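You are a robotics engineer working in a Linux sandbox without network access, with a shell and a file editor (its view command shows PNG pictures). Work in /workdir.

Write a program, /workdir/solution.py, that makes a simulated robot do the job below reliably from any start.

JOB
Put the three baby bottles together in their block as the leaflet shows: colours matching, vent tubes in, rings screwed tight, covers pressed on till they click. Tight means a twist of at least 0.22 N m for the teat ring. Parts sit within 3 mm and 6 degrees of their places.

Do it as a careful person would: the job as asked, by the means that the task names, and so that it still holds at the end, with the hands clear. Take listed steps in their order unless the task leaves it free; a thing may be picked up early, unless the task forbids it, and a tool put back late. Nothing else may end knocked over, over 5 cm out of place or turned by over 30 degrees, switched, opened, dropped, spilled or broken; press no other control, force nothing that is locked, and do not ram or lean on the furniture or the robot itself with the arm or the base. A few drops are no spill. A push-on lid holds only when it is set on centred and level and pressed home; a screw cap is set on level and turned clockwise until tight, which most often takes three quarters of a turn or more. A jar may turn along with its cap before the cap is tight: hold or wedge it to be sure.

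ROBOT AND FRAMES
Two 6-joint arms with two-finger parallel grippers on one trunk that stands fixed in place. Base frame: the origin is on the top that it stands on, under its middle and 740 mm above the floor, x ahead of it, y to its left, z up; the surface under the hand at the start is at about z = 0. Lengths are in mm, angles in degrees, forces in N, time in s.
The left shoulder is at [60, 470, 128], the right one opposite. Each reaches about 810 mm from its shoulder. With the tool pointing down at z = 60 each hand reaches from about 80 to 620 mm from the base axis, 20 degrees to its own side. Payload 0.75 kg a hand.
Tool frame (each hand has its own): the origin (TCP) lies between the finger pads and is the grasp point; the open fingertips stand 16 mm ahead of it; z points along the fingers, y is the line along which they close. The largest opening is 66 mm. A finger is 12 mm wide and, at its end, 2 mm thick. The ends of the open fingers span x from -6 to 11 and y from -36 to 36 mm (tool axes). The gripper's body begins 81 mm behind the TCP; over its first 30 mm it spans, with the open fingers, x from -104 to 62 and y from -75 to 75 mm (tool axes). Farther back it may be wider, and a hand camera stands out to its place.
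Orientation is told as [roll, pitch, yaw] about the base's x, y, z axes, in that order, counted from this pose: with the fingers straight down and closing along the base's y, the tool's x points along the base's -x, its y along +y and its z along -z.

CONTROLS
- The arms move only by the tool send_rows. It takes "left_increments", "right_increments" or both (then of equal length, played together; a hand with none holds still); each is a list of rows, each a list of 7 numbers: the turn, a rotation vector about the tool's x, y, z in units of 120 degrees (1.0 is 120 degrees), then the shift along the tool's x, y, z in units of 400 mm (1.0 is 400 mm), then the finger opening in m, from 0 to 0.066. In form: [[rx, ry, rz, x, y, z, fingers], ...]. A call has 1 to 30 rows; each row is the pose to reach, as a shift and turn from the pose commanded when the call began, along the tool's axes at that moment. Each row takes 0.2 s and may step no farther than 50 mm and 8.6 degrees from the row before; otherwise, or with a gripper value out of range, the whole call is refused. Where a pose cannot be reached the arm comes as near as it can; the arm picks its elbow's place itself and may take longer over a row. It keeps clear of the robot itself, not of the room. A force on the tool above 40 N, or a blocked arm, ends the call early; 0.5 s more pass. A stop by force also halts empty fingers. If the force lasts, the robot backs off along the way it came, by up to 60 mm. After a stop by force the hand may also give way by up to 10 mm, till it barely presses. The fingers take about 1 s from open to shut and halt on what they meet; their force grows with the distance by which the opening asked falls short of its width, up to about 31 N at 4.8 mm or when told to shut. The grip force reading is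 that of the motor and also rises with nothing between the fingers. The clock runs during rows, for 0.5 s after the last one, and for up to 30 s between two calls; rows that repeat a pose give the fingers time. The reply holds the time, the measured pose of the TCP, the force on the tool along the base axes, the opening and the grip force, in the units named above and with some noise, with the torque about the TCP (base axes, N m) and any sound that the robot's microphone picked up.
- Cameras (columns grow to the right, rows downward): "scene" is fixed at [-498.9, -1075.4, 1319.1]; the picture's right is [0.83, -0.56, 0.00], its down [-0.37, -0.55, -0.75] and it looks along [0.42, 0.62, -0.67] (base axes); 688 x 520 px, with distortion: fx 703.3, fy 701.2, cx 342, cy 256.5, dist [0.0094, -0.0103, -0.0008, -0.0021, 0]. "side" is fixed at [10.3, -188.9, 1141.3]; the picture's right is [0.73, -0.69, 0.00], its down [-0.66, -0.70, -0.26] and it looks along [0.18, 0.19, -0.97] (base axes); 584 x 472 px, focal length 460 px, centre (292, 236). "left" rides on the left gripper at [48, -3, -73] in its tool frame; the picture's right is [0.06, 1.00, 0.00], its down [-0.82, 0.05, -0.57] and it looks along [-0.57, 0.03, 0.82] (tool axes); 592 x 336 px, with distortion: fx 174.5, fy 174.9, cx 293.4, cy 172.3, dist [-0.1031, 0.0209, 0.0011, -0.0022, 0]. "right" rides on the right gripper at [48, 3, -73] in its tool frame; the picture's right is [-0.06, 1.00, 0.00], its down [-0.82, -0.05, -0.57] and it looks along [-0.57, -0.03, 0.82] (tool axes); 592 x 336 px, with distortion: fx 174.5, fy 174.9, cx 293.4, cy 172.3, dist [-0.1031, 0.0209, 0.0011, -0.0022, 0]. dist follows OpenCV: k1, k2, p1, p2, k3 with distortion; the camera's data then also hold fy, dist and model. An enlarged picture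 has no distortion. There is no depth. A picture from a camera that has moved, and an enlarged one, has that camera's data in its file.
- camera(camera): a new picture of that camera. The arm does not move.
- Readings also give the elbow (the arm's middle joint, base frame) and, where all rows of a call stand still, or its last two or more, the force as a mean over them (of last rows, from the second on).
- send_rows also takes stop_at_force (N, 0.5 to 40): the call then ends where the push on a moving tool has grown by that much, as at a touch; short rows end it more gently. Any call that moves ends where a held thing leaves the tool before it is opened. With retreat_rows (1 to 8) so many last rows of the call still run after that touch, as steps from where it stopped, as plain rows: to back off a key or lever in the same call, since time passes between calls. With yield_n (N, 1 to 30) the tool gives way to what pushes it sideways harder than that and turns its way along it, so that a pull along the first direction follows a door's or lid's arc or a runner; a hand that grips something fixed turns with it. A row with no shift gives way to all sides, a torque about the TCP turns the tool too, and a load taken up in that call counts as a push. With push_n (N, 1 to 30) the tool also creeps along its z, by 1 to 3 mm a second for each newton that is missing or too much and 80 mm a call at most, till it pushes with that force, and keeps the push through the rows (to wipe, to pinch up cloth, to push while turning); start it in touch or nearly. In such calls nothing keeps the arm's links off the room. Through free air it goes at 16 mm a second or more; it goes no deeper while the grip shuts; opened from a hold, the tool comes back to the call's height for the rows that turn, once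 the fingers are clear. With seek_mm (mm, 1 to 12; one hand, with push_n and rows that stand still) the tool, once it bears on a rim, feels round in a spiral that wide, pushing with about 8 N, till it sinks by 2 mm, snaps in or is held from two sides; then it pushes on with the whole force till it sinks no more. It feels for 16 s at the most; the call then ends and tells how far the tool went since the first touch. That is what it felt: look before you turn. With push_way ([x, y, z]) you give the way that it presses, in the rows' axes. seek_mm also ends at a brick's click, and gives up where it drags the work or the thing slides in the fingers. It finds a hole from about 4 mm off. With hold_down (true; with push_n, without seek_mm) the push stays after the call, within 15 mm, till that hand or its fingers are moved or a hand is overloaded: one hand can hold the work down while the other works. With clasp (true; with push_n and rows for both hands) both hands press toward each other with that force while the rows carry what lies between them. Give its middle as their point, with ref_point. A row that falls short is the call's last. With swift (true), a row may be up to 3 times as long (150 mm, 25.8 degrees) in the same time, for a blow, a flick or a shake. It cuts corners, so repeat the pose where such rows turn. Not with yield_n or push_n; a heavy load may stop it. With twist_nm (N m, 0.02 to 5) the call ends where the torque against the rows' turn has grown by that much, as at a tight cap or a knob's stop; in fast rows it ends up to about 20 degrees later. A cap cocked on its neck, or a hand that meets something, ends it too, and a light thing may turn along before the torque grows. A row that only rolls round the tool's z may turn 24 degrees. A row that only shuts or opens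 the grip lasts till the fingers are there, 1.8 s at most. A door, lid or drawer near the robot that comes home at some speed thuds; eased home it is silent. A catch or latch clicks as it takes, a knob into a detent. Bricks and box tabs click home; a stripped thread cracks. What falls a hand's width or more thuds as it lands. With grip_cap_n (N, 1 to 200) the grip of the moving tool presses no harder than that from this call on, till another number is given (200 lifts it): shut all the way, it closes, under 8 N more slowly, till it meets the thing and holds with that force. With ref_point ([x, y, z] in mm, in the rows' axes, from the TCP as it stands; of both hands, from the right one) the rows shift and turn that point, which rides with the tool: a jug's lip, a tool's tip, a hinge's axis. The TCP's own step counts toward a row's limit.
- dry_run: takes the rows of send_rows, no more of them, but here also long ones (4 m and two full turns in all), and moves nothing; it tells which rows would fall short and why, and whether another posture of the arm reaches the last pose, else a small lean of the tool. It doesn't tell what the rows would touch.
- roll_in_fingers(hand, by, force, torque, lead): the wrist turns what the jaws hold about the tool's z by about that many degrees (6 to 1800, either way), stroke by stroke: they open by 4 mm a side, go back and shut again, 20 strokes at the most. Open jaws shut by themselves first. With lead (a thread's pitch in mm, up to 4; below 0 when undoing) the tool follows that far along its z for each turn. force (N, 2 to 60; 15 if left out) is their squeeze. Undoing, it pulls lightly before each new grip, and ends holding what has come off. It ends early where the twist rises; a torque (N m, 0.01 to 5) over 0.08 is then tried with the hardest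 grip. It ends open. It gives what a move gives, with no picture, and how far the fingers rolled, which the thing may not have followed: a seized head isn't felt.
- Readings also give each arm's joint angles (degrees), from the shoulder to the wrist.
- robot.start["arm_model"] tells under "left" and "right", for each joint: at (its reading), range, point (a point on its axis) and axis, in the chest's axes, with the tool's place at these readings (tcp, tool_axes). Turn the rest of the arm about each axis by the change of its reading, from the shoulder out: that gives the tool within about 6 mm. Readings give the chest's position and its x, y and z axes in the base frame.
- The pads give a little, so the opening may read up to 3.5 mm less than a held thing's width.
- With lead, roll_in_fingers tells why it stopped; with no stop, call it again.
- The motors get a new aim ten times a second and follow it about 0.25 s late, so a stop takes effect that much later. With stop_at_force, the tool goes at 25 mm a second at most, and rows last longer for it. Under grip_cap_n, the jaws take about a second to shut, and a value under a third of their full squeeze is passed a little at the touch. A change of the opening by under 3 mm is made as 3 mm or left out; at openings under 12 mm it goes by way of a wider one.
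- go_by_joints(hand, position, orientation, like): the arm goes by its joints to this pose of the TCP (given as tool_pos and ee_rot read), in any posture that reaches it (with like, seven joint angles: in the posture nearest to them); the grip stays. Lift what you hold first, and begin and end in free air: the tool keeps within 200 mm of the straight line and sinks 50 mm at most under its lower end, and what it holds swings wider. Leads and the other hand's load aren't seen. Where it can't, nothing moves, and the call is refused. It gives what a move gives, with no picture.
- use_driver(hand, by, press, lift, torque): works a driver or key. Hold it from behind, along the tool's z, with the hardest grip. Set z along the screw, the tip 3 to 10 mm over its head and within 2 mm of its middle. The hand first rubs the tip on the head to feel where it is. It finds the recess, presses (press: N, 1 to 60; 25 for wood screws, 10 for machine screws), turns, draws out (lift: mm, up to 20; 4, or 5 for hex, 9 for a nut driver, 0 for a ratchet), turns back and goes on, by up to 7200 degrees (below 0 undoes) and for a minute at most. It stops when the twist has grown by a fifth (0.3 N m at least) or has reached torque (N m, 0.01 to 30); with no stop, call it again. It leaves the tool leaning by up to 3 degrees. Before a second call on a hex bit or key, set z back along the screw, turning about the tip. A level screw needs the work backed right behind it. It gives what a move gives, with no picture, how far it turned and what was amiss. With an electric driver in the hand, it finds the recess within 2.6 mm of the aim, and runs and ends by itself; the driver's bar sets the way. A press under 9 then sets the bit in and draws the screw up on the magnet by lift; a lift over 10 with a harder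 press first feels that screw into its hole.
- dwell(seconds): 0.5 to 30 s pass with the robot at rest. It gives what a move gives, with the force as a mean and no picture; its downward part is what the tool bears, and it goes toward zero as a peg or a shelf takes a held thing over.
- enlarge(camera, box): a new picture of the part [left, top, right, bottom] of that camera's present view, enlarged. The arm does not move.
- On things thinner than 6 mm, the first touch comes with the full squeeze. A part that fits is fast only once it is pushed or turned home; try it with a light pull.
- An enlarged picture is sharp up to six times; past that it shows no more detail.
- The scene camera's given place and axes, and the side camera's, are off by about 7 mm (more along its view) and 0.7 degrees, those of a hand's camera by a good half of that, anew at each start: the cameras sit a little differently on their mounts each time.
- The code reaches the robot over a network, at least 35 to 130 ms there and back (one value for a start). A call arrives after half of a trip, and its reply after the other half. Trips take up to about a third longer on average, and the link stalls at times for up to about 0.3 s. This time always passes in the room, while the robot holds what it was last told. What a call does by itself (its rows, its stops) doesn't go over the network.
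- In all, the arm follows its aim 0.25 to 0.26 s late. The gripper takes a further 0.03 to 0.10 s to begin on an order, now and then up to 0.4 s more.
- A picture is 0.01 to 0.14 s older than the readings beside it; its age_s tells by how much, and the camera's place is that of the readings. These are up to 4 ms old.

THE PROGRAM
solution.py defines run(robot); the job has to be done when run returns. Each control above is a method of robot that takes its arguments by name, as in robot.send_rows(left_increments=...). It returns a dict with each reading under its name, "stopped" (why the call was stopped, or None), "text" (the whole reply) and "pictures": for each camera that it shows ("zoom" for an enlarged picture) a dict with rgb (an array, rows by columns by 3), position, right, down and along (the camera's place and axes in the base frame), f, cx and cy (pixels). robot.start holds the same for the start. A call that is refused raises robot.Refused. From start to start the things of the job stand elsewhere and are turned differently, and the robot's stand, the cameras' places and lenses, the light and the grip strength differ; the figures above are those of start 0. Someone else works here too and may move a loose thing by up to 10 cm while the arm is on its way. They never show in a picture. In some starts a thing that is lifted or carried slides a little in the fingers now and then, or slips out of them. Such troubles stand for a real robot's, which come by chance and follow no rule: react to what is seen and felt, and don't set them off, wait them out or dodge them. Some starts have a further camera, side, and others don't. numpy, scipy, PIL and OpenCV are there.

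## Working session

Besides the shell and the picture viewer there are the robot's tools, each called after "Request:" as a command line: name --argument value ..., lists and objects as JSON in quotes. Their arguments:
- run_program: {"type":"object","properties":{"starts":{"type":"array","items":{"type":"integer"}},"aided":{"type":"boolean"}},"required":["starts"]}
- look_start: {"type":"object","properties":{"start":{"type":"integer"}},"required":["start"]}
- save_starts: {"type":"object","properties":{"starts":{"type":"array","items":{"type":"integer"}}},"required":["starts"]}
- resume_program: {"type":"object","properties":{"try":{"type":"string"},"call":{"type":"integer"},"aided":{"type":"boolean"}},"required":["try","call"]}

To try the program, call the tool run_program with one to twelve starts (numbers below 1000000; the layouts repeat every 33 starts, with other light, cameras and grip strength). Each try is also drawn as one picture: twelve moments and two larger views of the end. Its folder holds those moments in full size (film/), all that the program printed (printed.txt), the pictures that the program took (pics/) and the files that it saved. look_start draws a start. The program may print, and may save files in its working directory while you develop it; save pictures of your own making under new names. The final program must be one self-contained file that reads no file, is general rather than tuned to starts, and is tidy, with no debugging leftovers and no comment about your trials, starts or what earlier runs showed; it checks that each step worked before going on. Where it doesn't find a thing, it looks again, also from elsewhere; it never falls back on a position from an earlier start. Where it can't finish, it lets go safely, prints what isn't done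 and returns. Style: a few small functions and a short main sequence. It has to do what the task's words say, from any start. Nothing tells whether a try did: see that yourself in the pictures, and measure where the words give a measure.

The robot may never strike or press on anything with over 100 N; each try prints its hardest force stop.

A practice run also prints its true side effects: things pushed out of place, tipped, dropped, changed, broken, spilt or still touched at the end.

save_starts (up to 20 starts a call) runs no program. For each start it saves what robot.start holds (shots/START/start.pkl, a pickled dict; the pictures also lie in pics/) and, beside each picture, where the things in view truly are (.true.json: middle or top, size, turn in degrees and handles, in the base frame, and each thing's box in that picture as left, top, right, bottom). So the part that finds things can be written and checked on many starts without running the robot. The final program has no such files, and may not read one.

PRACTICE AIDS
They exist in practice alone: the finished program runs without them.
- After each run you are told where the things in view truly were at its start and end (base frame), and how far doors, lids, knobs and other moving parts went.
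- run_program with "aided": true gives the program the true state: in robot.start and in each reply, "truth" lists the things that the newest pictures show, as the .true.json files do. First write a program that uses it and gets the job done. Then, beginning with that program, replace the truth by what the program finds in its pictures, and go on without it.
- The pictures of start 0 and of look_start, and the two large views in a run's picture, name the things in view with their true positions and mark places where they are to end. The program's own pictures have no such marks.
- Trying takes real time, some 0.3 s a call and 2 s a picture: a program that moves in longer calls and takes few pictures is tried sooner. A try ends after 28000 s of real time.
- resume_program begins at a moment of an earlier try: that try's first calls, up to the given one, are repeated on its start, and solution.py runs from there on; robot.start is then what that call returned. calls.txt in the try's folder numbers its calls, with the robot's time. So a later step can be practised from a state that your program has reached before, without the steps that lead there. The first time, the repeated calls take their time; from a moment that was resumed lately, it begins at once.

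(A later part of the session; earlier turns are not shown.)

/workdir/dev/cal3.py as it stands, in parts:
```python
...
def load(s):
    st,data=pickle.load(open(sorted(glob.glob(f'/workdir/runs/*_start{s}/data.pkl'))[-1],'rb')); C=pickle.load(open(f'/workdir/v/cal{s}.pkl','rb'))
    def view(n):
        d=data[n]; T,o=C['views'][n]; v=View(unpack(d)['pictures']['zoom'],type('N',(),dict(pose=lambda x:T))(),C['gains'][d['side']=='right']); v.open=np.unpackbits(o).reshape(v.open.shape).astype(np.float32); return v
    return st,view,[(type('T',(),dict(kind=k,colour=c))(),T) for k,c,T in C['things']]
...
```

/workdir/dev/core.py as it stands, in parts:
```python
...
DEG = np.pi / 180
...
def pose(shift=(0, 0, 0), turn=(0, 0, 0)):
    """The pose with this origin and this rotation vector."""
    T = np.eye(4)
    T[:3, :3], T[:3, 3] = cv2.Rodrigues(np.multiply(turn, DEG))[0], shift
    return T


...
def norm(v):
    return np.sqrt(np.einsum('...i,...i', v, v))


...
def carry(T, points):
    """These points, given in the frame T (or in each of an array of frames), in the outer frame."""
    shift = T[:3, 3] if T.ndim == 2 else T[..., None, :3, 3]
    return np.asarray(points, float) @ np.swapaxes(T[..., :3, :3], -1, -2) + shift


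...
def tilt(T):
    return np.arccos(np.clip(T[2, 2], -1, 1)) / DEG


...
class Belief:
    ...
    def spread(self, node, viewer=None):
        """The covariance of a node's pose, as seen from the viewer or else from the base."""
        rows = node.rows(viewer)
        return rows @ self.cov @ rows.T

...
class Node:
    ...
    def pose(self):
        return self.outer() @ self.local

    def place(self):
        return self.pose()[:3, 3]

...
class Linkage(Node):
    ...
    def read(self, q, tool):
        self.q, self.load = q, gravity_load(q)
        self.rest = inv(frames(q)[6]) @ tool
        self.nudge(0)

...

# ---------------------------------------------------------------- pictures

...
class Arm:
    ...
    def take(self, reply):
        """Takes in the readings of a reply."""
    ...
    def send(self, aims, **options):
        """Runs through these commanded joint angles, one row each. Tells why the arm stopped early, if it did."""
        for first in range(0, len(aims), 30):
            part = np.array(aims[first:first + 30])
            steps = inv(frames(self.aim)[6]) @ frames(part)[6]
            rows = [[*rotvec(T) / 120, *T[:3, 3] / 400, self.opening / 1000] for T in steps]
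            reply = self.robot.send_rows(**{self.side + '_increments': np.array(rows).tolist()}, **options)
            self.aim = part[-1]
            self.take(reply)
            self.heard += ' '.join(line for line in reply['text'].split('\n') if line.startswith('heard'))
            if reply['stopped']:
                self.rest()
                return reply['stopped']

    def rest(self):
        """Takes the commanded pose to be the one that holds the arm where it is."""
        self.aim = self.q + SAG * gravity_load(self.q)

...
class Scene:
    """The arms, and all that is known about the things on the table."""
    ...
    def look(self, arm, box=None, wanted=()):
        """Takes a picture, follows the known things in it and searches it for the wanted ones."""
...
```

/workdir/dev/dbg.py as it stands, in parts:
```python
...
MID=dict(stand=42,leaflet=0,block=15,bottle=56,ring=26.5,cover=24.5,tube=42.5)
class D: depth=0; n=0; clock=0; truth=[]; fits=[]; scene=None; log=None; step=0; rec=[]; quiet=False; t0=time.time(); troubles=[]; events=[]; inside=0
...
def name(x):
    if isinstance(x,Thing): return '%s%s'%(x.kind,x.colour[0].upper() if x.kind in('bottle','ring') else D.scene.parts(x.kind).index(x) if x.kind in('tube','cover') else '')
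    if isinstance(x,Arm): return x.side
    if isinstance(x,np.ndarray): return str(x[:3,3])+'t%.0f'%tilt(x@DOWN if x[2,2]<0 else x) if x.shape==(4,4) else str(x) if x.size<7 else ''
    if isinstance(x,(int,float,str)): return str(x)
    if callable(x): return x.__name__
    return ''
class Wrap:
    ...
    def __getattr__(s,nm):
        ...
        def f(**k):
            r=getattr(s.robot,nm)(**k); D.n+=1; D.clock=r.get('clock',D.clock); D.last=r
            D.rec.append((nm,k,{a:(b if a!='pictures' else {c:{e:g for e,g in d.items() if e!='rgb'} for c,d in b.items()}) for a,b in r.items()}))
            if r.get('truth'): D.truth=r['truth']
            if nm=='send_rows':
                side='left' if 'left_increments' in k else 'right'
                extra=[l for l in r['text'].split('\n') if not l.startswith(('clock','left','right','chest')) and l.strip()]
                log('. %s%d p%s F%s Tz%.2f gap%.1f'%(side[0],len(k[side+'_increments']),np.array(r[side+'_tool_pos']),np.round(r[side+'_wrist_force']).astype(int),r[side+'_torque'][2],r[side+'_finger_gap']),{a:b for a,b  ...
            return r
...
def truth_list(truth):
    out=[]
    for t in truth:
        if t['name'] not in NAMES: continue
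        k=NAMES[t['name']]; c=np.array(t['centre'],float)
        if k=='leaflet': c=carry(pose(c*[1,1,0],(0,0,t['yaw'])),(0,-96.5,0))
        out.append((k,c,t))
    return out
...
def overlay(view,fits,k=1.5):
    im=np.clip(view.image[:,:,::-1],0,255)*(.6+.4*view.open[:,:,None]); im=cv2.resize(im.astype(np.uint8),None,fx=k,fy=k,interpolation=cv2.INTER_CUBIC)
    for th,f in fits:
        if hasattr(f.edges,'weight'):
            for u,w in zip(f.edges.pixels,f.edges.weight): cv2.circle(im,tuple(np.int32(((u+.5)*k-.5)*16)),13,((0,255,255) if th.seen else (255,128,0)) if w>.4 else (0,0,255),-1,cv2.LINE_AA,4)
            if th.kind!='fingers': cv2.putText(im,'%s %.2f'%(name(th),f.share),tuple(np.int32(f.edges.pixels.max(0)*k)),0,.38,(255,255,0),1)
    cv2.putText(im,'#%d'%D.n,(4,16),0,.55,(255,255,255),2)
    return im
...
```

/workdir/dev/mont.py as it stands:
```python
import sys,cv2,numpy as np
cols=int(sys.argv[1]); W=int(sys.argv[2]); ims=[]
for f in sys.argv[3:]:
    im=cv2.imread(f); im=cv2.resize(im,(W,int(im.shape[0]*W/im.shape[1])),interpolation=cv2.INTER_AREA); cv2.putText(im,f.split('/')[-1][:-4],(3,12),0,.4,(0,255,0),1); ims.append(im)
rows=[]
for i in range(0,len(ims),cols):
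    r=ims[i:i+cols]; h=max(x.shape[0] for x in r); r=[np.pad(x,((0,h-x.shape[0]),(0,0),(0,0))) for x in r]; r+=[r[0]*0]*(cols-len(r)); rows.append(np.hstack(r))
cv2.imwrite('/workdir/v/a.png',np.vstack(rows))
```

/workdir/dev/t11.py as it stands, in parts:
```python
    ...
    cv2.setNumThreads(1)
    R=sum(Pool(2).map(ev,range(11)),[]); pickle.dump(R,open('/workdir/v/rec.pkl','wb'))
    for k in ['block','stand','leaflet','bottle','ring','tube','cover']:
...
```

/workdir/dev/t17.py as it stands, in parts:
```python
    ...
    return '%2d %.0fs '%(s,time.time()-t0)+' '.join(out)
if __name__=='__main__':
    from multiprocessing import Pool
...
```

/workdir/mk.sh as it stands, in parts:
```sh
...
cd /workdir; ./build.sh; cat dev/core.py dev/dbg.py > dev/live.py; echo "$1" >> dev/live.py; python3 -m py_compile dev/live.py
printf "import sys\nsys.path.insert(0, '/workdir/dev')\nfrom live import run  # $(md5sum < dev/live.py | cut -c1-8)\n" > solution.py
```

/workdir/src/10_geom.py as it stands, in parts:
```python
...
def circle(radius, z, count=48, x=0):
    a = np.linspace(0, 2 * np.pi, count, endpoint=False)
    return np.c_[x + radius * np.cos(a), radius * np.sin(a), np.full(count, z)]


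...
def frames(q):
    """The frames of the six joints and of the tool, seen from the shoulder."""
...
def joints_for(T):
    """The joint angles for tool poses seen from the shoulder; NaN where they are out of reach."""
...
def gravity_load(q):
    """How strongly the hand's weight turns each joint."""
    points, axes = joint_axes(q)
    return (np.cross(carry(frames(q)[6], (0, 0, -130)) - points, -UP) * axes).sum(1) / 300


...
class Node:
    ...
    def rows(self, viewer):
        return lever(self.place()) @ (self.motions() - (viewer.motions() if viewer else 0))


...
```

Request:
run_program --starts '[0,2,3,4,5,6]' --aided true

```text
start 0: the program ran to its end; ended at 2284 s after 1927 calls; force stops 1, the hardest at 52 N; side effects: none; picture: runs/021_start0/film.png
truly, at the start (base frame, mm): bottle block middle [163.0, 148.0, 15.0], turned -105.0 degrees; vented bottle middle [247.0, 561.0, 56.0], turned -42.0 degrees; vent tube middle [475.0, 453.0, 43.0], turned 106.0 degrees; vented bottle middle [300.0, 356.0, 56.0], turned 87.0 degrees; vent tube middle [504.0, 371.0, 43.0], turned 109.0 degrees; vented bottle middle [298.0, 153.0, 56.0], turned 23.0 degrees; vent tube middle [193.0, 452.0, 12.0], turned 3.0 degrees; teat ring middle [142.0, -305.0, 27.0], turned 116.0 degrees; teat cover middle [306.0, 34.0, 25.0], turned -129.0 degrees; teat ring middle [149.0, -198.0, 27.0], turned 139.0 degrees; teat cover middle [375.0, -170.0, 25.0], turned 53.0 degrees; teat ring middle [379.0, 181.0, 27.0], turned 176.0 degrees; teat cover middle [294.0, -383.0, 25.0], turned 172.0 degrees; tube stand middle [420.0, 444.0, 42.0], turned -96.0 degrees; bottle leaflet middle [586.0, 87.0, 133.0], turned -83.0 degrees; milk filters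 box middle [725.0, -740.0, 80.0], turned -83.0 degrees
truly, at the end (base frame, mm): bottle block middle [163.0, 148.0, 15.0], turned -105.0 degrees; vented bottle middle [187.0, 241.0, 64.0], turned -140.0 degrees; vent tube middle [139.0, 59.0, 93.0], turned 38.0 degrees; vented bottle middle [163.0, 149.0, 64.0], turned 29.0 degrees; vent tube middle [344.0, 181.0, 12.0], turned 99.0 degrees; vented bottle middle [139.0, 58.0, 64.0], turned -7.0 degrees; vent tube middle [193.0, 452.0, 12.0], turned 3.0 degrees; teat ring middle [142.0, -305.0, 27.0], turned 116.0 degrees; teat cover middle [306.0, 34.0, 25.0], turned -129.0 degrees; teat ring middle [149.0, -198.0, 27.0], turned 139.0 degrees; teat cover middle [375.0, -170.0, 25.0], turned 53.0 degrees; teat ring middle [380.0, 180.0, 27.0], turned 175.0 degrees; teat cover middle [294.0, -383.0, 25.0], turned 172.0 degrees; tube stand middle [420.0, 444.0, 42.0], turned -96.0 degrees
Stopped, because not found: block
Not fitted: green ring, orange ring, purple ring, white cover, blue tube, white cover, blue tube, white cover
calls 1927 clock 2284 real 3808 steps 5 troubles 13 #79 a bottle does not go onto its seat; #94 a bottle does not go onto its seat; #114 a bottle does not go onto its seat; #134 a bottle does not go onto its seat; #149 a bottle does not go onto its seat; #189 the left arm stopped: stopped in row 3 (left hand): the force on the tool passed its limit a

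start 2: the program ran to its end; ended at 909 s after 666 calls; force stops 0; side effects: none; picture: runs/021_start2/film.png
truly, at the start (base frame, mm): bottle block middle [181.0, -27.0, 15.0], turned -76.0 degrees; vented bottle middle [129.0, 274.0, 56.0], turned -119.0 degrees; vent tube middle [146.0, 389.0, 53.0], turned -101.0 degrees; vented bottle middle [332.0, -97.0, 56.0], turned 174.0 degrees; vent tube middle [376.0, 80.0, 43.0], turned 152.0 degrees; vented bottle middle [245.0, 348.0, 56.0], turned -83.0 degrees; vent tube middle [323.0, 427.0, 43.0], turned 68.0 degrees; teat ring middle [318.0, -219.0, 27.0], turned -161.0 degrees; teat cover middle [152.0, -353.0, 25.0], turned 148.0 degrees; teat ring middle [295.0, -301.0, 27.0], turned 178.0 degrees; teat cover middle [436.0, -454.0, 25.0], turned 99.0 degrees; teat ring middle [108.0, -250.0, 27.0], turned -106.0 degrees; teat cover middle [228.0, -437.0, 25.0], turned -130.0 degrees; bottle leaflet middle [539.0, -146.0, 133.0], turned -83.0 degrees; tube stand middle [355.0, 280.0, 42.0], turned -90.0 degrees
truly, at the end (base frame, mm): bottle block middle [181.0, -27.0, 15.0], turned -76.0 degrees; vented bottle middle [159.0, 65.0, 64.0], turned 130.0 degrees; vent tube middle [159.0, 64.0, 92.0], turned 114.0 degrees; vented bottle middle [180.0, -27.0, 64.0], turned 144.0 degrees; vent tube middle [202.0, -118.0, 92.0], turned 25.0 degrees; vented bottle middle [203.0, -118.0, 64.0], turned 127.0 degrees; vent tube middle [181.0, -27.0, 92.0], turned -34.0 degrees; teat ring middle [159.0, 65.0, 135.0], turned -48.0 degrees; teat cover middle [203.0, -118.0, 145.0], turned 165.0 degrees; teat ring middle [180.0, -27.0, 135.0], turned -12.0 degrees; teat cover middle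 [180.0, -27.0, 145.0], turned 164.0 degrees; teat ring middle [203.0, -118.0, 135.0], turned -50.0 degrees; teat cover middle [159.0, 65.0, 145.0], turned -62.0 degrees; tube stand middle [355.0, 280.0, 42.0], turned -90.0 degrees
calls 666 clock 908 real 2060 steps 12 troubles 4 #359 a ring does not go onto its seat; #410 the fingers missed the ledge of a ring; #538 a cover has slipped; #630 a cover has slipped

start 3: the program ran to its end; ended at 1167 s after 1053 calls; force stops 1, the hardest at 40 N; side effects: feed green is still touched; picture: runs/021_start3/film.png
truly, at the start (base frame, mm): bottle block middle [202.0, -163.0, 15.0], turned -97.0 degrees; vented bottle middle [321.0, 510.0, 56.0], turned -74.0 degrees; vent tube middle [352.0, 201.0, 43.0], turned -22.0 degrees; vented bottle middle [70.0, 290.0, 56.0], turned -122.0 degrees; vent tube middle [300.0, 33.0, 43.0], turned 14.0 degrees; vented bottle middle [209.0, 267.0, 56.0], turned 76.0 degrees; vent tube middle [221.0, 100.0, 12.0], turned 179.0 degrees; teat ring middle [274.0, -363.0, 27.0], turned -15.0 degrees; teat cover middle [359.0, -362.0, 25.0], turned 88.0 degrees; teat ring middle [395.0, -264.0, 27.0], turned -13.0 degrees; teat cover middle [400.0, -64.0, 25.0], turned 92.0 degrees; teat ring middle [419.0, 25.0, 27.0], turned -26.0 degrees; teat cover middle [381.0, -166.0, 25.0], turned 77.0 degrees; bottle leaflet middle [606.0, 80.0, 133.0], turned -93.0 degrees; tube stand middle [405.0, 330.0, 42.0], turned -90.0 degrees
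truly, at the end (base frame, mm): bottle block middle [202.0, -163.0, 15.0], turned -97.0 degrees; vented bottle middle [214.0, -69.0, 64.0], turned -147.0 degrees; vent tube middle [352.0, 201.0, 43.0], turned -22.0 degrees; vented bottle middle [203.0, -163.0, 64.0], turned -124.0 degrees; vent tube middle [300.0, 33.0, 43.0], turned 14.0 degrees; vented bottle middle [307.0, -472.0, 296.0], turned -138.0 degrees; vent tube middle [221.0, 100.0, 12.0], turned 179.0 degrees; teat ring middle [274.0, -363.0, 27.0], turned -15.0 degrees; teat cover middle [359.0, -362.0, 25.0], turned 88.0 degrees; teat ring middle [395.0, -264.0, 27.0], turned -13.0 degrees; teat cover middle [400.0, -64.0, 25.0], turned 92.0 degrees; teat ring middle [419.0, 25.0, 27.0], turned -26.0 degrees; teat cover middle [381.0, -166.0, 25.0], turned 77.0 degrees; tube stand middle [405.0, 330.0, 42.0], turned -90.0 degrees
Stopped, because not found: block
Not fitted: green bottle, green ring, orange ring, purple ring, blue tube, white cover, blue tube, white cover, blue tube, white cover
calls 1053 clock 1167 real 2617 steps 3 troubles 8 #84 a bottle does not go onto its seat; #166 a bottle does not go onto its seat; #185 the right arm stopped: stopped in row 2 (right hand): the force on the tool passed its limit at 40 N (the readings are from after the stop); the commanded pose is now the measured one; #190 a bottle has slipped; #1

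start 4: the program ran to its end; ended at 826 s after 652 calls; force stops 0; side effects: none; picture: runs/021_start4/film.png
truly, at the start (base frame, mm): bottle block middle [208.0, -102.0, 15.0], turned -57.0 degrees; vented bottle middle [240.0, 350.0, 56.0], turned 28.0 degrees; vent tube middle [388.0, 393.0, 43.0], turned -8.0 degrees; vented bottle middle [258.0, 128.0, 56.0], turned -170.0 degrees; vent tube middle [370.0, -23.0, 43.0], turned 84.0 degrees; vented bottle middle [436.0, 55.0, 56.0], turned 166.0 degrees; vent tube middle [197.0, 240.0, 12.0], turned 75.0 degrees; teat ring middle [253.0, -329.0, 27.0], turned 177.0 degrees; teat cover middle [367.0, -330.0, 25.0], turned 167.0 degrees; teat ring middle [289.0, -431.0, 27.0], turned -161.0 degrees; teat cover middle [373.0, -111.0, 25.0], turned -163.0 degrees; teat ring middle [442.0, -408.0, 27.0], turned 157.0 degrees; teat cover middle [352.0, -513.0, 25.0], turned -89.0 degrees; tube stand middle [405.0, 230.0, 42.0], turned -90.0 degrees; spare teats box middle [725.0, 420.0, 75.0], turned -83.0 degrees; bottle leaflet middle [590.0, -74.0, 133.0], turned -90.0 degrees
truly, at the end (base frame, mm): bottle block middle [205.0, -104.0, 15.0], turned -59.0 degrees; vented bottle middle [157.0, -23.0, 64.0], turned -129.0 degrees; vent tube middle [157.0, -23.0, 92.0], turned 170.0 degrees; vented bottle middle [205.0, -104.0, 64.0], turned 53.0 degrees; vent tube middle [255.0, -186.0, 92.0], turned -21.0 degrees; vented bottle middle [255.0, -185.0, 64.0], turned 71.0 degrees; vent tube middle [206.0, -105.0, 93.0], turned 52.0 degrees; teat ring middle [157.0, -23.0, 135.0], turned -80.0 degrees; teat cover middle [157.0, -23.0, 145.0], turned -138.0 degrees; teat ring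 middle [205.0, -104.0, 135.0], turned -40.0 degrees; teat cover middle [255.0, -185.0, 145.0], turned -158.0 degrees; teat ring middle [255.0, -185.0, 135.0], turned -98.0 degrees; teat cover middle [205.0, -104.0, 145.0], turned -4.0 degrees; tube stand middle [405.0, 230.0, 42.0], turned -90.0 degrees
calls 652 clock 826 real 1684 steps 12 troubles 7 #275 a ring is not where it was; #451 the fingers missed the ledge of a ring; #557 a cover has slipped; #603 a cover has slipped; #608 a cover has slipped; #613 a cover has slipped; #618 a cover has slipped

start 5: the program ran to its end; ended at 309 s after 249 calls; force stops 0; side effects: feed vent3 is still touched; picture: runs/021_start5/film.png
truly, at the start (base frame, mm): bottle block middle [274.0, 90.0, 15.0], turned -89.0 degrees; vented bottle middle [208.0, 534.0, 56.0], turned 67.0 degrees; vent tube middle [503.0, 416.0, 43.0], turned -47.0 degrees; vented bottle middle [213.0, 317.0, 56.0], turned -76.0 degrees; vent tube middle [396.0, 192.0, 43.0], turned 27.0 degrees; vented bottle middle [299.0, 438.0, 56.0], turned -120.0 degrees; vent tube middle [155.0, 136.0, 12.0], turned -2.0 degrees; teat ring middle [79.0, -150.0, 27.0], turned -146.0 degrees; teat cover middle [398.0, 17.0, 25.0], turned 170.0 degrees; teat ring middle [240.0, -197.0, 27.0], turned -80.0 degrees; teat cover middle [383.0, -261.0, 25.0], turned -74.0 degrees; teat ring middle [124.0, 168.0, 27.0], turned 135.0 degrees; teat cover middle [390.0, -77.0, 25.0], turned -133.0 degrees; tube stand middle [405.0, 430.0, 42.0], turned -90.0 degrees; bottle leaflet middle [600.0, 68.0, 133.0], turned -82.0 degrees
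truly, at the end (base frame, mm): bottle block middle [274.0, 90.0, 15.0], turned -89.0 degrees; vented bottle middle [272.0, 186.0, 64.0], turned -18.0 degrees; vent tube middle [271.0, 186.0, 93.0], turned -127.0 degrees; vented bottle middle [273.0, 91.0, 64.0], turned -95.0 degrees; vent tube middle [272.0, 93.0, 93.0], turned 12.0 degrees; vented bottle middle [275.0, -4.0, 64.0], turned -178.0 degrees; vent tube middle [305.0, -470.0, 289.0], turned 2.0 degrees; teat ring middle [79.0, -150.0, 27.0], turned -146.0 degrees; teat cover middle [398.0, 17.0, 25.0], turned 170.0 degrees; teat ring middle [240.0, -197.0, 27.0], turned -80.0 degrees; teat cover middle [383.0, -261.0, 25.0], turned -74.0 degrees; teat ring middle [124.0, 168.0, 27.0], turned 135.0 degrees; teat cover middle [390.0, -77.0, 25.0], turned -133.0 degrees; tube stand middle [405.0, 430.0, 42.0], turned -90.0 degrees
Stopped, because a tube has slipped
Not fitted: green ring, orange ring, purple ring, white cover, blue tube, white cover, white cover
calls 249 clock 309 real 522 steps 6 troubles 7 #203 a tube has slipped; #208 a tube has slipped; #215 a tube has slipped; #222 a tube has slipped; #229 a tube has slipped; #239 a tube has slipped; #248 a tube has slipped

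start 6: the program ran to its end; ended at 771 s after 625 calls; force stops 0; side effects: none; picture: runs/021_start6/film.png
truly, at the start (base frame, mm): bottle block middle [119.0, -30.0, 15.0], turned 90.0 degrees; vented bottle middle [184.0, 315.0, 56.0], turned -118.0 degrees; vent tube middle [202.0, 208.0, 43.0], turned -68.0 degrees; vented bottle middle [52.0, 169.0, 56.0], turned 11.0 degrees; vent tube middle [317.0, 62.0, 43.0], turned 153.0 degrees; vented bottle middle [-31.0, 297.0, 56.0], turned -95.0 degrees; vent tube middle [306.0, 381.0, 12.0], turned 117.0 degrees; teat ring middle [261.0, -148.0, 27.0], turned -179.0 degrees; teat cover middle [187.0, -283.0, 25.0], turned 166.0 degrees; teat ring middle [317.0, -292.0, 27.0], turned -95.0 degrees; teat cover middle [327.0, -465.0, 25.0], turned 99.0 degrees; teat ring middle [291.0, -578.0, 27.0], turned 114.0 degrees; teat cover middle [202.0, -530.0, 25.0], turned 111.0 degrees; bottle leaflet middle [488.0, 25.0, 133.0], turned -86.0 degrees; tube stand middle [305.0, 230.0, 42.0], turned -90.0 degrees
truly, at the end (base frame, mm): bottle block middle [120.0, -30.0, 15.0], turned 90.0 degrees; vented bottle middle [120.0, -125.0, 64.0], turned 96.0 degrees; vent tube middle [121.0, -30.0, 92.0], turned -21.0 degrees; vented bottle middle [120.0, -29.0, 64.0], turned 10.0 degrees; vent tube middle [120.0, -124.0, 93.0], turned 55.0 degrees; vented bottle middle [120.0, 65.0, 64.0], turned -109.0 degrees; vent tube middle [120.0, 65.0, 93.0], turned 2.0 degrees; teat ring middle [120.0, -125.0, 135.0], turned -106.0 degrees; teat cover middle [120.0, -29.0, 145.0], turned -175.0 degrees; teat ring middle [120.0, -29.0, 135.0], turned 123.0 degrees; teat cover middle [120.0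, -125.0, 145.0], turned -175.0 degrees; teat ring middle [120.0, 65.0, 135.0], turned 17.0 degrees; teat cover middle [120.0, 65.0, 145.0], turned -108.0 degrees; tube stand middle [305.0, 230.0, 42.0], turned -90.0 degrees; spare teats box middle [625.0, 420.0, 75.0], turned -83.0 degrees
calls 625 clock 771 real 1585 steps 12 troubles 3 #274 the fingers missed the ledge of a ring; #350 the fingers missed the ledge of a ring; #466 a cover is not where it was
```

```bash
cd /workdir; cat > lg.sh <<'E'
#!/bin/bash
# lg.sh run from to [width]
awk -v a=$2 -v b=$3 '{n=substr($1,2)+0} n>=a&&n<=b' /workdir/runs/$1/log.txt | grep -v '> travel\|> check_load\|> sight' | sed 's/  */ /g; s/\[ /[/g; s/ \]/]/g' | cut -d' ' -f1,3- | cut -c1-${4:-260}
E
chmod +x lg.sh; ./lg.sh 021_start0 55 96
```

```text
#55 look l bottleG 0.88 v1.0 s0.3 [300.4 155.9 -0.1] e[2 3 0] t0/0
#56 . l3 p[297.6 149.8 134.4] F[0 0 4] Tz-0.11 gap58.0 
#57 look l bottleG 0.87 v1.0 s0.2 [300.4 155.8 -0.1] e[2 3 0] t0/0
#58 . l2 p[297.9 149.7 118.9] F[0 -1 3] Tz-0.01 gap58.0 
#59 . l1 p[296.8 151.4 116.6] F[1 -3 3] Tz0.07 gap58.0 
#60 . l1 p[297.7 151.5 116.4] F[-2 2 1] Tz0.05 gap58.0 
#61 . l1 p[299.5 150.9 116.1] F[-2 2 1] Tz-0.06 gap58.0 
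#61 trim [0.3 1. 0.6] -> [-1.4 -0.3 3.3]
#62 . l1 p[299.6 150.3 113.6] F[2 -1 4] Tz-0.18 gap58.0 
#63 . l1 p[298.4 150.4 113.] F[1 1 2] Tz-0.03 gap58.0 
#63 trim [-1.4 0.4 -1.1] -> [-0.1 0.3 -0.5]
#64 . l1 p[298. 150.3 115.] F[-2 3 6] Tz-0.08 gap34.2 {'grip_cap_n': 200} 
#65 . l5 p[297.6 150.3 165.8] F[0 1 -5] Tz0.03 gap34.2 
#66 look l bottleG 0.89 v0.7 s0.7 [2.3 0. 114.6] ax[-0.6 0.1] e[2 4 0] t1/1
#66 > put left block [-95. 0. 8.]t0 [140.8 56.6 122.2]t0
#67 . l11 p[135.6 54.8 176.] F[2 -6 2] Tz-0.02 gap34.2 
#68 look l bottleG 0.77 v0.7 s0.2 [2.2 0. 114.6] ax[-0.6 0.1] e[3 3 1] t0/0
#69 . l3 p[135. 57.1 154.1] F[0 -2 3] Tz0.11 gap34.2 
#70 look l bottleG 0.79 v0.7 s0.1 [2.1 0. 114.6] ax[-0.6 0.1] e[2 3 1] t0/0
#71 . l1 p[136.2 55.8 152.5] F[-1 -1 2] Tz0.06 gap34.2 
#72 . l1 p[136.2 56.4 150.9] F[1 -4 2] Tz0.03 gap34.2 
#72 trim [1.4 -3. 2.2] -> [0. 0.2 5.2]
#73 . l1 p[136.4 56.6 149.9] F[-1 1 2] Tz0.09 gap34.2 
#73 trim [-0.1 -0.2 -0.8] -> [-0.1 -0.2 -0.8]
#74 . l2 p[136.4 55.6 141.3] F[-2 -3 12] Tz0.10 gap34.2 
#75 . l3 p[136.8 51.2 141.] F[-1 -6 30] Tz0.15 gap34.4 
#75 > wiggle left [2.1 0. 114.6] 7.754675544962433
#76 . l3 p[137. 51.1 141.1] F[-1 3 5] Tz0.00 gap34.2 
#77 . l17 p[137. 51.5 141.2] F[-2 3 4] Tz-0.03 gap34.2 
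#78 . l3 p[137. 51.5 141.2] F[-1 4 4] Tz-0.03 gap34.2 
#79 . l17 p[136.6 52.3 137.2] F[1 0 1] Tz0.01 gap34.2 
#79 < False
#79 !! TROUBLE a bottle does not go onto its seat
#79 > recover 
#80 . l3 p[136.5 53.1 136.9] F[0 3 -1] Tz-0.05 gap34.2 
#81 . l2 p[135.7 53.3 160.9] F[-1 0 -5] Tz-0.02 gap34.2 
#81 > locate 
#81 > survey 0
#81 > install bottleG block
#81 > put left block [-95. 0. 8.]t0 [141.7 57.6 122.4]t1
#82 . l5 p[136.4 55.2 174.5] F[0 -1 3] Tz0.09 gap34.2 
#83 look l bottleG 0.71 v0.7 s2.3 [4.3 -0.1 114.7] ax[-2.1 0.2] e[3 0 1] t1/3
#84 . l2 p[136.5 55.1 155.7] F[0 -2 3] Tz0.10 gap34.2 
#85 look l bottleG 0.59 v0.7 s1.3 [4.8 -0.2 115.6] ax[-0.3 0.2] e[3 2 5] t1/3
#86 . l1 p[135.8 54.1 153.7] F[-1 2 0] Tz0.11 gap34.2 
#87 . l1 p[136.8 54. 153.7] F[1 -2 2] Tz0.00 gap34.2 
#88 . l1 p[136.8 54.5 153.2] F[0 -3 3] Tz0.09 gap34.2 
#88 trim [-0.1 -3.1 1.4] -> [-0.1 0.2 3.7]
#89 . l1 p[136.6 54.7 151.1] F[0 -3 2] Tz0.01 gap34.2 
#89 trim [0.1 -0. -1.2] -> [0.1 -0. -1.2]
#90 . l2 p[136.9 49.3 149.1] F[0 -8 16] Tz0.03 gap34.2 
#90 > wiggle left [4.8 -0.2 115.6] 21.7536092344121
#91 . l3 p[136.9 49.3 149.1] F[-1 1 5] Tz0.01 gap34.2 
#92 . l17 p[137. 48.2 148.9] F[0 2 5] Tz-0.03 gap34.2 
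#93 . l3 p[137. 48.2 148.9] F[-1 3 2] Tz-0.02 gap34.2 
#94 . l17 p[136.8 46.3 148.5] F[-1 2 3] Tz-0.05 gap34.2 
#94 < False
#94 !! TROUBLE a bottle does not go onto its seat
#94 > recover 
#95 . l3 p[136.7 46.6 148.6] F[0 4 -1] Tz-0.02 gap34.2 
#96 . l2 p[136. 46.8 173.9] F[0 0 -5] Tz-0.05 gap34.2 
#96 > locate 
#96 > survey 0
#96 > install bottleG block
#96 > put left block [-95. 0. 8.]t0 [142.4 54.3 123.3]t0
```

```bash
cd /workdir/runs/021_start0; python3 ../../dev/mont.py 2 888 o0068.jpg o0070.jpg o0083.jpg o0085.jpg
```

```text
(no output)
```

View /workdir/v/a.png

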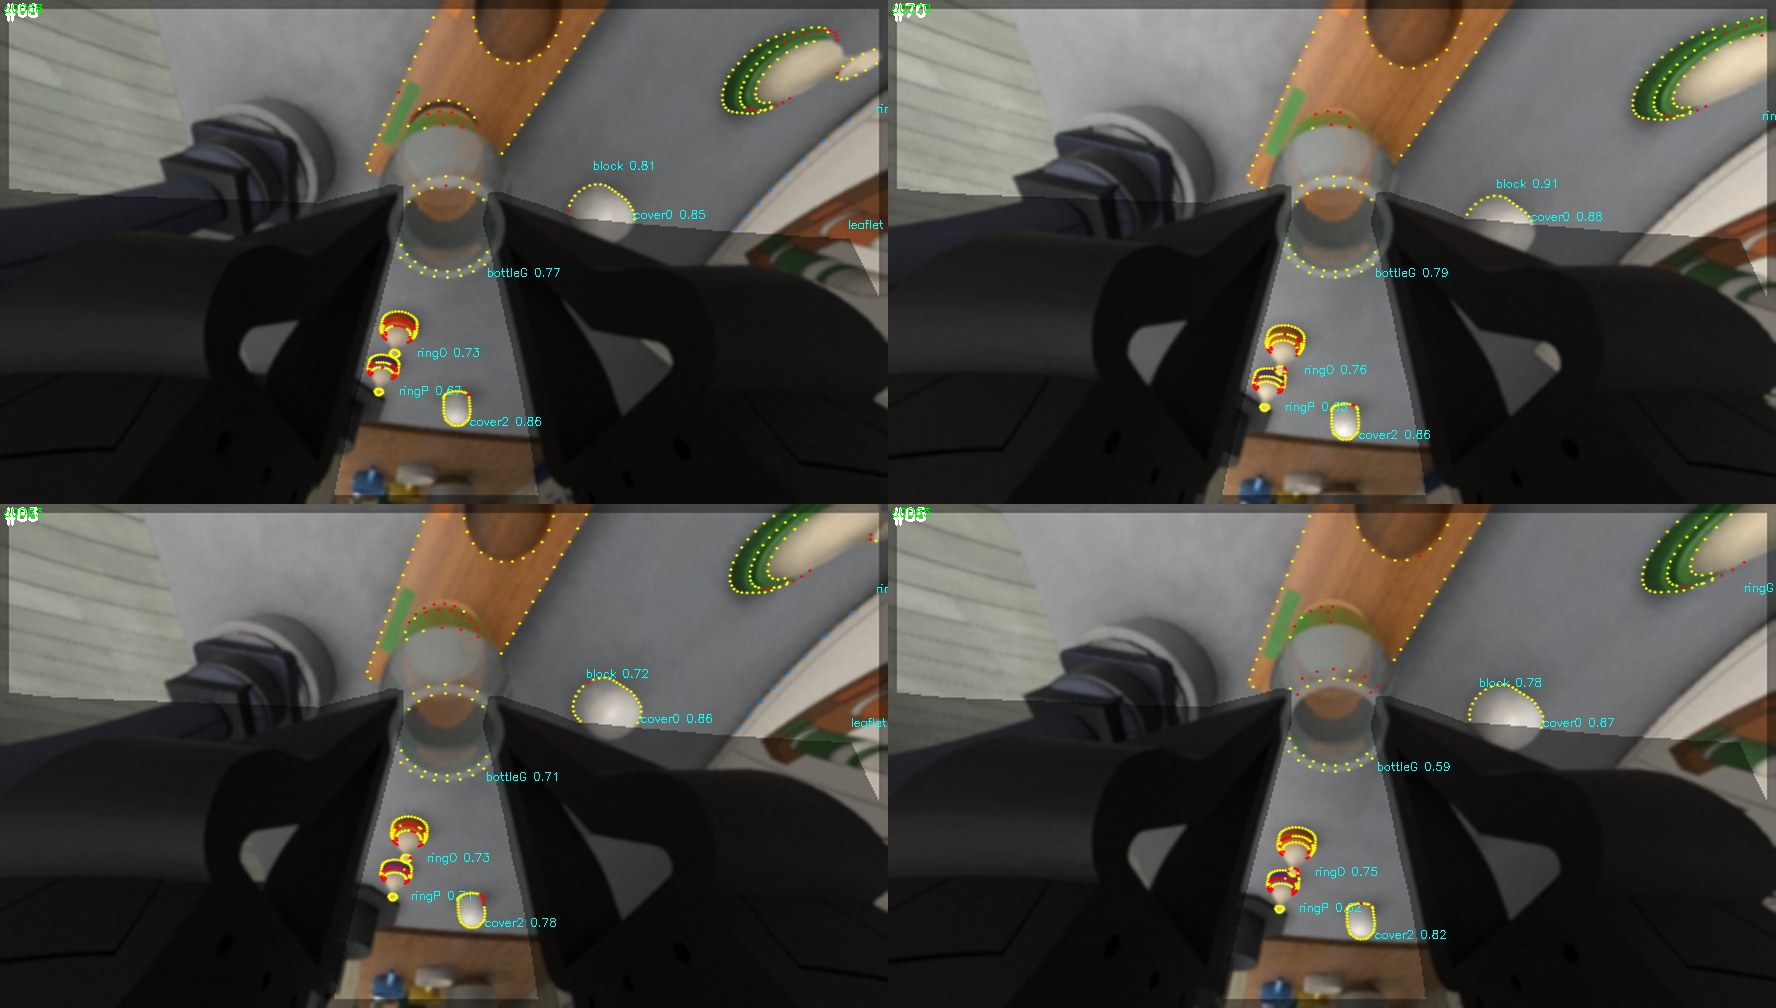

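```bash
cd /workdir; cat > dev/rp.py <<'E'
"""offline replay of a recorded run with the present core"""
import sys,glob,os,pickle,json
sys.path.insert(0,'/workdir/dev')
src=open('/workdir/dev/core.py').read()+open('/workdir/dev/dbg.py').read()
exec(compile(src,'core+dbg','exec'))
class Fake:
    def __init__(s,run):
        s.dir='/workdir/runs/'+run; s.start,s.rec,s.events=pickle.load(open(s.dir+'/rec.pkl','rb'))
        files=sorted((f for f in glob.glob(s.dir+'/pics/*.png') if not os.path.basename(f).startswith('000_')),key=lambda f:int(os.path.basename(f).split('_')[0]))
        ns=[i+1 for i,r in enumerate(s.rec) if r[0] in('camera','enlarge')]; assert len(ns)==len(files),(len(ns),len(files)); s.file=dict(zip(ns,files))
    def reply(s,**k):
        r=s.rec[s.n][2]; s.n+=1; D.n=s.n; D.truth=r.get('truth') or D.truth
        return dict(r,pictures={c:dict(p,rgb=cv2.imread(s.file[s.n])[:,:,::-1].copy()) for c,p in r['pictures'].items()})
    camera=enlarge=reply
def replay(run,stop=1e9,hook=None,draw=(),first=0):
    R=Fake(run); S=D.scene=Scene(R); fits={}
    fit0,acc0=S.fit,S.accept
    def fit(view,t,*a,**k): fits[t]=f=fit0(view,t,*a,**k); return f
    def acc(view,t,f): fits[t]=f; acc0(view,t,f)
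    S.fit,S.accept=fit,acc
    dec=lambda c:S.things[c[1]] if c[0]=='T' else S.arms[c[1]] if c[0]=='A' else S.things if c[0]=='L' else c[1]
    for n,m,args in R.events:
        if n>stop: break
        a=[dec(c) for c in args]
        if m=='take':
            if n: a[0].take(R.rec[n-1][2])
        elif m=='look':
            R.n=n; fits.clear(); v=S.look(*a)
            if n+1 in draw: cv2.imwrite('/tmp/r%04d.jpg'%(n+1),overlay(v,fits.items(),2),[1,92])
            if hook: hook(S,n+1,a[0],v,fits,R)
        else: getattr(S,m)(*a)
    return S
def evec(t):
    c=carry(t.pose(),(0,0,MID[t.kind])); L=[u for u in truth_list(D.truth) if u[0]==t.kind]
    if not L: return np.full(3,np.nan),np.nan
    u=min(L,key=lambda u:norm(u[1]-c)); return c-u[1],u[2]['tilt']
E
cat > dev/t18.py <<'E'
from rp import *
def hook(S,n,arm,v,fits,R):
    t=arm.held
    if t and t.kind=='bottle' and norm((t.place()-S.block.place())[:2])<110 and n<400:
        e,tl=evec(t); eb,_=evec(S.block); d=(e-eb); Rm=arm.tool.pose()[:3,:3]
        print(n,name(t),'%.2f'%fits[t].share,'rel tool',Rm.T@d,'tilt %.1f/%d'%(tilt(t.pose()),tl),'loc',t.local[:3,3],t.local[:2,2]/DEG,'block e',eb,'t%.1f'%tilt(S.block.pose()),'%.2f'%fits[S.block].share,'sd',np.sqrt(np.diag(S.belief.spread(t,S.block)))[:3])
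for r in sys.argv[2:]: print(r); replay(r,int(sys.argv[1]),hook)
E
cd dev; export OMP_NUM_THREADS=1 OPENBLAS_NUM_THREADS=1; (python3 t18.py 84 021_start0 021_start3 > /tmp/a1 &  python3 t18.py 170 021_start2 021_start4 021_start5 021_start6 > /tmp/a2; wait); cat /tmp/a1 /tmp/a2 | sed 's/  */ /g'
```

```text
021_start0
68 bottleG 0.77 rel tool [-0.5 1.1 -0.8] tilt 0.4/0 loc [ 2.2 0. 114.6] [-0.6 0.1] block e [ 1.8 2.9 -0.3] t0.2 0.81 sd [0.7 1.1 1. ]
70 bottleG 0.79 rel tool [-0.3 0.6 -0.8] tilt 0.4/0 loc [ 2.1 0. 114.6] [-0.6 0.1] block e [ 1.8 2.7 -0.3] t0.2 0.91 sd [0.7 1.2 1. ]
83 bottleG 0.71 rel tool [-3.2 0.9 -1. ] tilt 1.3/3 loc [ 4.3 -0.1 114.7] [-2.1 0.2] block e [ 1.8 2.6 -0.3] t0.2 0.72 sd [0.7 1.2 1. ]
85 bottleG 0.59 rel tool [-0.7 0.8 -5.7] tilt 0.5/3 loc [ 4.8 -0.2 115.6] [-0.3 0.2] block e [ 1.8 2.5 -0.3] t0.2 0.78 sd [0.7 1.3 1.1]
021_start3
69 bottleP 0.71 rel tool [2.1 0.5 0.5] tilt 0.6/1 loc [ 20.9 -0.2 112.7] [-10.2 0.3] block e [ 6.3 0.6 -0.2] t0.0 0.90 sd [0.6 0.9 0.9]
71 bottleP 0.72 rel tool [1.3 0.1 0.2] tilt 0.4/1 loc [ 20.8 -0.2 112.8] [-10.2 0.3] block e [ 6.4 0.7 -0.3] t0.0 0.91 sd [0.6 0.9 0.9]
021_start2
64 bottleO 0.89 rel tool [ 1. 0.4 -0.2] tilt 0.5/0 loc [ 4.7 -0. 114. ] [-0.7 -0. ] block e [ 8.4 2.6 -0.5] t0.1 0.89 sd [0.6 0.9 1. ]
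66 bottleO 0.92 rel tool [ 0.8 -0.2 -1. ] tilt 0.1/0 loc [ 4.6 0. 114. ] [-0.6 -0. ] block e [ 8.3 2.5 -0.5] t0.1 0.91 sd [0.6 0.9 1. ]
87 bottleP 0.74 rel tool [-0.7 0. -0.8] tilt 0.4/0 loc [ 5.2 -0.1 113.5] [ 0.1 -0.1] block e [ 8.4 2.5 -0.4] t0.2 0.78 sd [0.6 1.1 1.1]
89 bottleP 0.74 rel tool [-0.7 0.2 -0.8] tilt 0.5/0 loc [ 5.5 -0.1 113.5] [-0. -0.1] block e [ 8.3 2.5 -0.4] t0.2 0.77 sd [0.6 1.3 1.1]
116 bottleG 0.73 rel tool [0.1 1. 1.3] tilt 0.6/1 loc [ 39.8 0.3 108.4] [-21.3 -0.3] block e [ 7.9 2.4 -0.4] t0.1 0.86 sd [0.6 0.8 0.9]
118 bottleG 0.68 rel tool [-0.5 0.6 0.3] tilt 0.4/1 loc [ 39.5 0.4 108.4] [-21.1 -0.4] block e [ 7.9 2.4 -0.3] t0.1 0.85 sd [0.6 0.8 0.8]
021_start4
62 bottleP 0.74 rel tool [ 0.5 -0.2 -1.6] tilt 0.4/0 loc [ 3. 0. 113.2] [-0. 0.1] block e [-2.9 -1.5 -0.2] t0.1 0.84 sd [0.6 1.2 1.1]
64 bottleP 0.74 rel tool [ 0.7 0.7 -0.4] tilt 0.1/0 loc [ 3. 0.1 113.3] [-0.1 0.1] block e [-2.8 -1.5 -0.2] t0.1 0.83 sd [0.6 1.3 1.1]
93 bottleO 0.74 rel tool [-0.2 -0.4 -0.4] tilt 0.6/1 loc [ 37.5 0.6 109.3] [-19.5 -0.3] block e [-3.1 -1.6 -0.1] t0.2 0.95 sd [0.5 0.7 0.8]
95 bottleO 0.73 rel tool [-0.3 -0.4 -0. ] tilt 0.6/0 loc [ 37.5 0.8 109.4] [-19.5 -0.4] block e [-3.1 -1.6 -0.1] t0.2 0.89 sd [0.5 0.7 0.8]
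124 bottleG 0.55 rel tool [0.4 1.3 0.2] tilt 0.0/1 loc [ 57.9 -0. 102.1] [-29.8 0.1] block e [-2.3 -1.8 -0.1] t0.2 0.76 sd [0.6 0.9 0.8]
126 bottleG 0.54 rel tool [ 1.3 0.5 -0.3] tilt 0.2/1 loc [ 58. -0.1 102. ] [-29.9 0.1] block e [-2.1 -1.7 -0. ] t0.2 0.68 sd [0.5 0.8 0.8]
021_start5
76 bottleG 0.73 rel tool [-1.3 0.3 -0.7] tilt 0.1/1 loc [ 2.6 0. 113.1] [-0. 0.1] block e [-4.6 1.5 -0.3] t0.3 0.88 sd [0.7 1.1 1.1]
78 bottleG 0.74 rel tool [-1. -0.1 -0.3] tilt 0.1/1 loc [ 2.5 0.1 113.2] [0. 0.1] block e [-4.6 1.4 -0.4] t0.3 0.92 sd [0.7 1.2 1.1]
103 bottleP 0.79 rel tool [-1.6 0.3 -1.1] tilt 0.5/1 loc [ 3.2 0. 112.5] [-0.1 0.1] block e [-4.6 1.3 -0.4] t0.3 0.83 sd [0.7 0.9 1. ]
105 bottleP 0.76 rel tool [-0.5 0.2 -1. ] tilt 0.4/1 loc [ 3.2 0. 112.6] [-0.1 0.1] block e [-4.6 1.1 -0.4] t0.3 0.84 sd [0.8 1. 1. ]
129 bottleO 0.89 rel tool [-0.3 0.4 -0.6] tilt 0.6/1 loc [ 3.1 0. 114.2] [-0.6 0.1] block e [-4.7 0.9 -0.3] t0.3 0.83 sd [0.7 0.9 1. ]
131 bottleO 0.90 rel tool [-0.7 0.7 -0.4] tilt 1.1/2 loc [ 2.8 -0. 114.2] [-0.5 0.1] block e [-4.7 0.8 -0.4] t0.3 0.83 sd [0.7 0.9 1. ]
021_start6
67 bottleO 0.91 rel tool [ 1.4 -0.8 -0.5] tilt 0.4/1 loc [ 0.1 -0. 114.9] [-0.3 -0. ] block e [-2.9 -0.9 -0.4] t0.1 0.90 sd [0.6 1. 1.1]
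69 bottleO 0.90 rel tool [ 0.1 -0.3 -0.8] tilt 1.1/1 loc [ -0.4 -0. 114.8] [-0.1 -0. ] block e [-2.9 -0.7 -0.4] t0.1 0.80 sd [0.6 0.9 1. ]
98 bottleG 0.76 rel tool [ 1.1 0.1 -0.9] tilt 0.4/2 loc [ 0.8 -0. 114.4] [-0.2 -0. ] block e [-2.9 -0.5 -0.4] t0.1 0.90 sd [0.6 1.2 1.1]
100 bottleG 0.74 rel tool [ 1.4 -0.5 -1.6] tilt 0.5/2 loc [ 0.7 0. 114.2] [-0.1 -0. ] block e [-2.9 -0.5 -0.4] t0.1 0.82 sd [0.6 1.3 1.1]
126 bottleP 0.74 rel tool [-0.4 -0.6 1.7] tilt 0.3/1 loc [ 37.1 -0.5 109.4] [-21.4 0.5] block e [-2.5 -0.4 -0.3] t0.1 0.73 sd [0.5 0.8 0.9]
128 bottleP 0.75 rel tool [-0. -0.9 1.3] tilt 0.3/1 loc [ 36.7 -0.7 109.3] [-21.2 0.5] block e [-2.5 -0.5 -0.3] t0.0 0.73 sd [0.5 0.8 0.8]
130 bottleP 0.75 rel tool [ 0.1 -1.3 1.6] tilt 0.5/1 loc [ 36.6 -0.9 109.4] [-21.1 0.6] block e [-2.4 -0.5 -0.4] t0.0 0.75 sd [0.5 0.8 0.8]
132 bottleP 0.67 rel tool [-0.5 -0.9 1.1] tilt 0.5/1 loc [ 36.2 -1. 109.3] [-20.8 0.7] block e [-2.4 -0.4 -0.4] t0.0 0.72 sd [0.5 0.8 0.8]
```

```bash
cd /workdir/dev; cat > t19.py <<'E'
from rp import *
def moves(run):
    st,rec,ev=pickle.load(open(f'/workdir/runs/{run}/rec.pkl','rb')); R=type('R',(),dict(start=st)); S=Scene(R); A={a.side:a for a in S.arms}; out=[]
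    for n,(nm,k,r) in enumerate(rec):
        if nm!='send_rows': continue
        side='left' if 'left_increments' in k else 'right'; a=A[side]; rows=np.array(k[side+'_increments']); T0=frames(a.aim)[6]
        aims=joints_for(np.array([T0@pose(x[3:6]*400,x[:3]*120) for x in rows])); q0,a0=a.q.copy(),a.aim.copy(); a.aim=aims[-1]; a.take(r)
        if r['stopped']: a.rest(); continue
        out.append(dict(n=n+1,side=side,q0=q0,a0=a0,aims=aims,q=a.q.copy(),load=gravity_load(a.q),F=np.array(r[side+'_wrist_force']),gap=a.gap,opt=len(k)>1))
    return out
if __name__=='__main__':
    M={r:moves(r) for r in ['021_start%d'%i for i in (0,2,3,4,5,6)]}; pickle.dump(M,open('/tmp/moves.pkl','wb'))
    import matplotlib; matplotlib.use('Agg'); import matplotlib.pyplot as P
    f,ax=P.subplots(3,6,figsize=(20,10))
    for i,(r,side) in enumerate([('021_start0','left'),('021_start2','left'),('021_start4','right')]):
        L=[m for m in M[r] if m['side']==side and norm(m['F'])<14 and not m['opt']]
        for j in range(6):
            dq=np.array([m['q'][j]-m['q0'][j] for m in L]); lag=np.array([m['aims'][-1][j]-m['q'][j]-SAG[j]*m['load'][j] for m in L])
            ax[i,j].scatter(np.arcsinh(dq*5),lag,s=6,c=[m['load'][min(max(j,1),2)] for m in L]); ax[i,j].set_ylim(-1.5,1.5); ax[i,j].grid(); ax[i,j].set_title('%s j%d'%(r,j))
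    P.tight_layout(); P.savefig('/workdir/v/a.png',dpi=90)
E
python3 t19.py
```

```text
Traceback (most recent call last):
  File "/workdir/dev/t19.py", line 13, in <module>
    import matplotlib; matplotlib.use('Agg'); import matplotlib.pyplot as P
    ^^^^^^^^^^^^^^^^^
ModuleNotFoundError: No module named 'matplotlib'
```

```bash
cd /workdir/dev; cat > pl.py <<'E'
import cv2,numpy as np
def panel(x,y,xl,yl,title='',c=None,W=320,H=300):
    im=np.full((H,W,3),255,np.uint8); X=lambda v:int((v-xl[0])/(xl[1]-xl[0])*W); Y=lambda v:int(H-(v-yl[0])/(yl[1]-yl[0])*H)
    for v in np.arange(np.ceil(yl[0]*2),yl[1]*2)/2: cv2.line(im,(0,Y(v)),(W,Y(v)),(0,0,0) if v==0 else (210,210,210))
    for v in np.arange(np.ceil(xl[0]),xl[1]): cv2.line(im,(X(v),0),(X(v),H),(0,0,0) if v==0 else (225,225,225))
    c=np.zeros(len(x)) if c is None else (np.array(c)-np.min(c))/(np.ptp(c)+1e-9)
    for a,b,k in zip(x,y,c): cv2.circle(im,(X(a),Y(b)),2,(int(255*(1-k)),40,int(255*k)),-1)
    cv2.putText(im,title,(3,12),0,.42,(0,100,0)); cv2.rectangle(im,(0,0),(W-1,H-1),(0,0,0)); return im
def save(rows): cv2.imwrite('/workdir/v/a.png',np.vstack([np.hstack(r) for r in rows]))
E
cat > t20.py <<'E'
from rp import *; from pl import *
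M=pickle.load(open('/tmp/moves.pkl','rb')); rows=[]
for i,(r,side) in enumerate([('021_start0','left'),('021_start2','left'),('021_start4','right'),('021_start6','right')]):
    L=[m for m in M[r] if m['side']==side and norm(m['F'])<14 and not m['opt']]; row=[]
    for j in range(6):
        dq=np.array([m['q'][j]-m['q0'][j] for m in L]); lag=np.array([m['aims'][-1][j]-m['q'][j]-SAG[j]*m['load'][j] for m in L])
        row.append(panel(np.arcsinh(dq*10),lag,(-7,7),(-1.5,1.5),'%s j%d'%(r,j),[abs(m['load'][max(min(j,4),1)]) for m in L]))
    rows.append(row)
save(rows)
E
python3 t20.py
```

```text
(no output)
```

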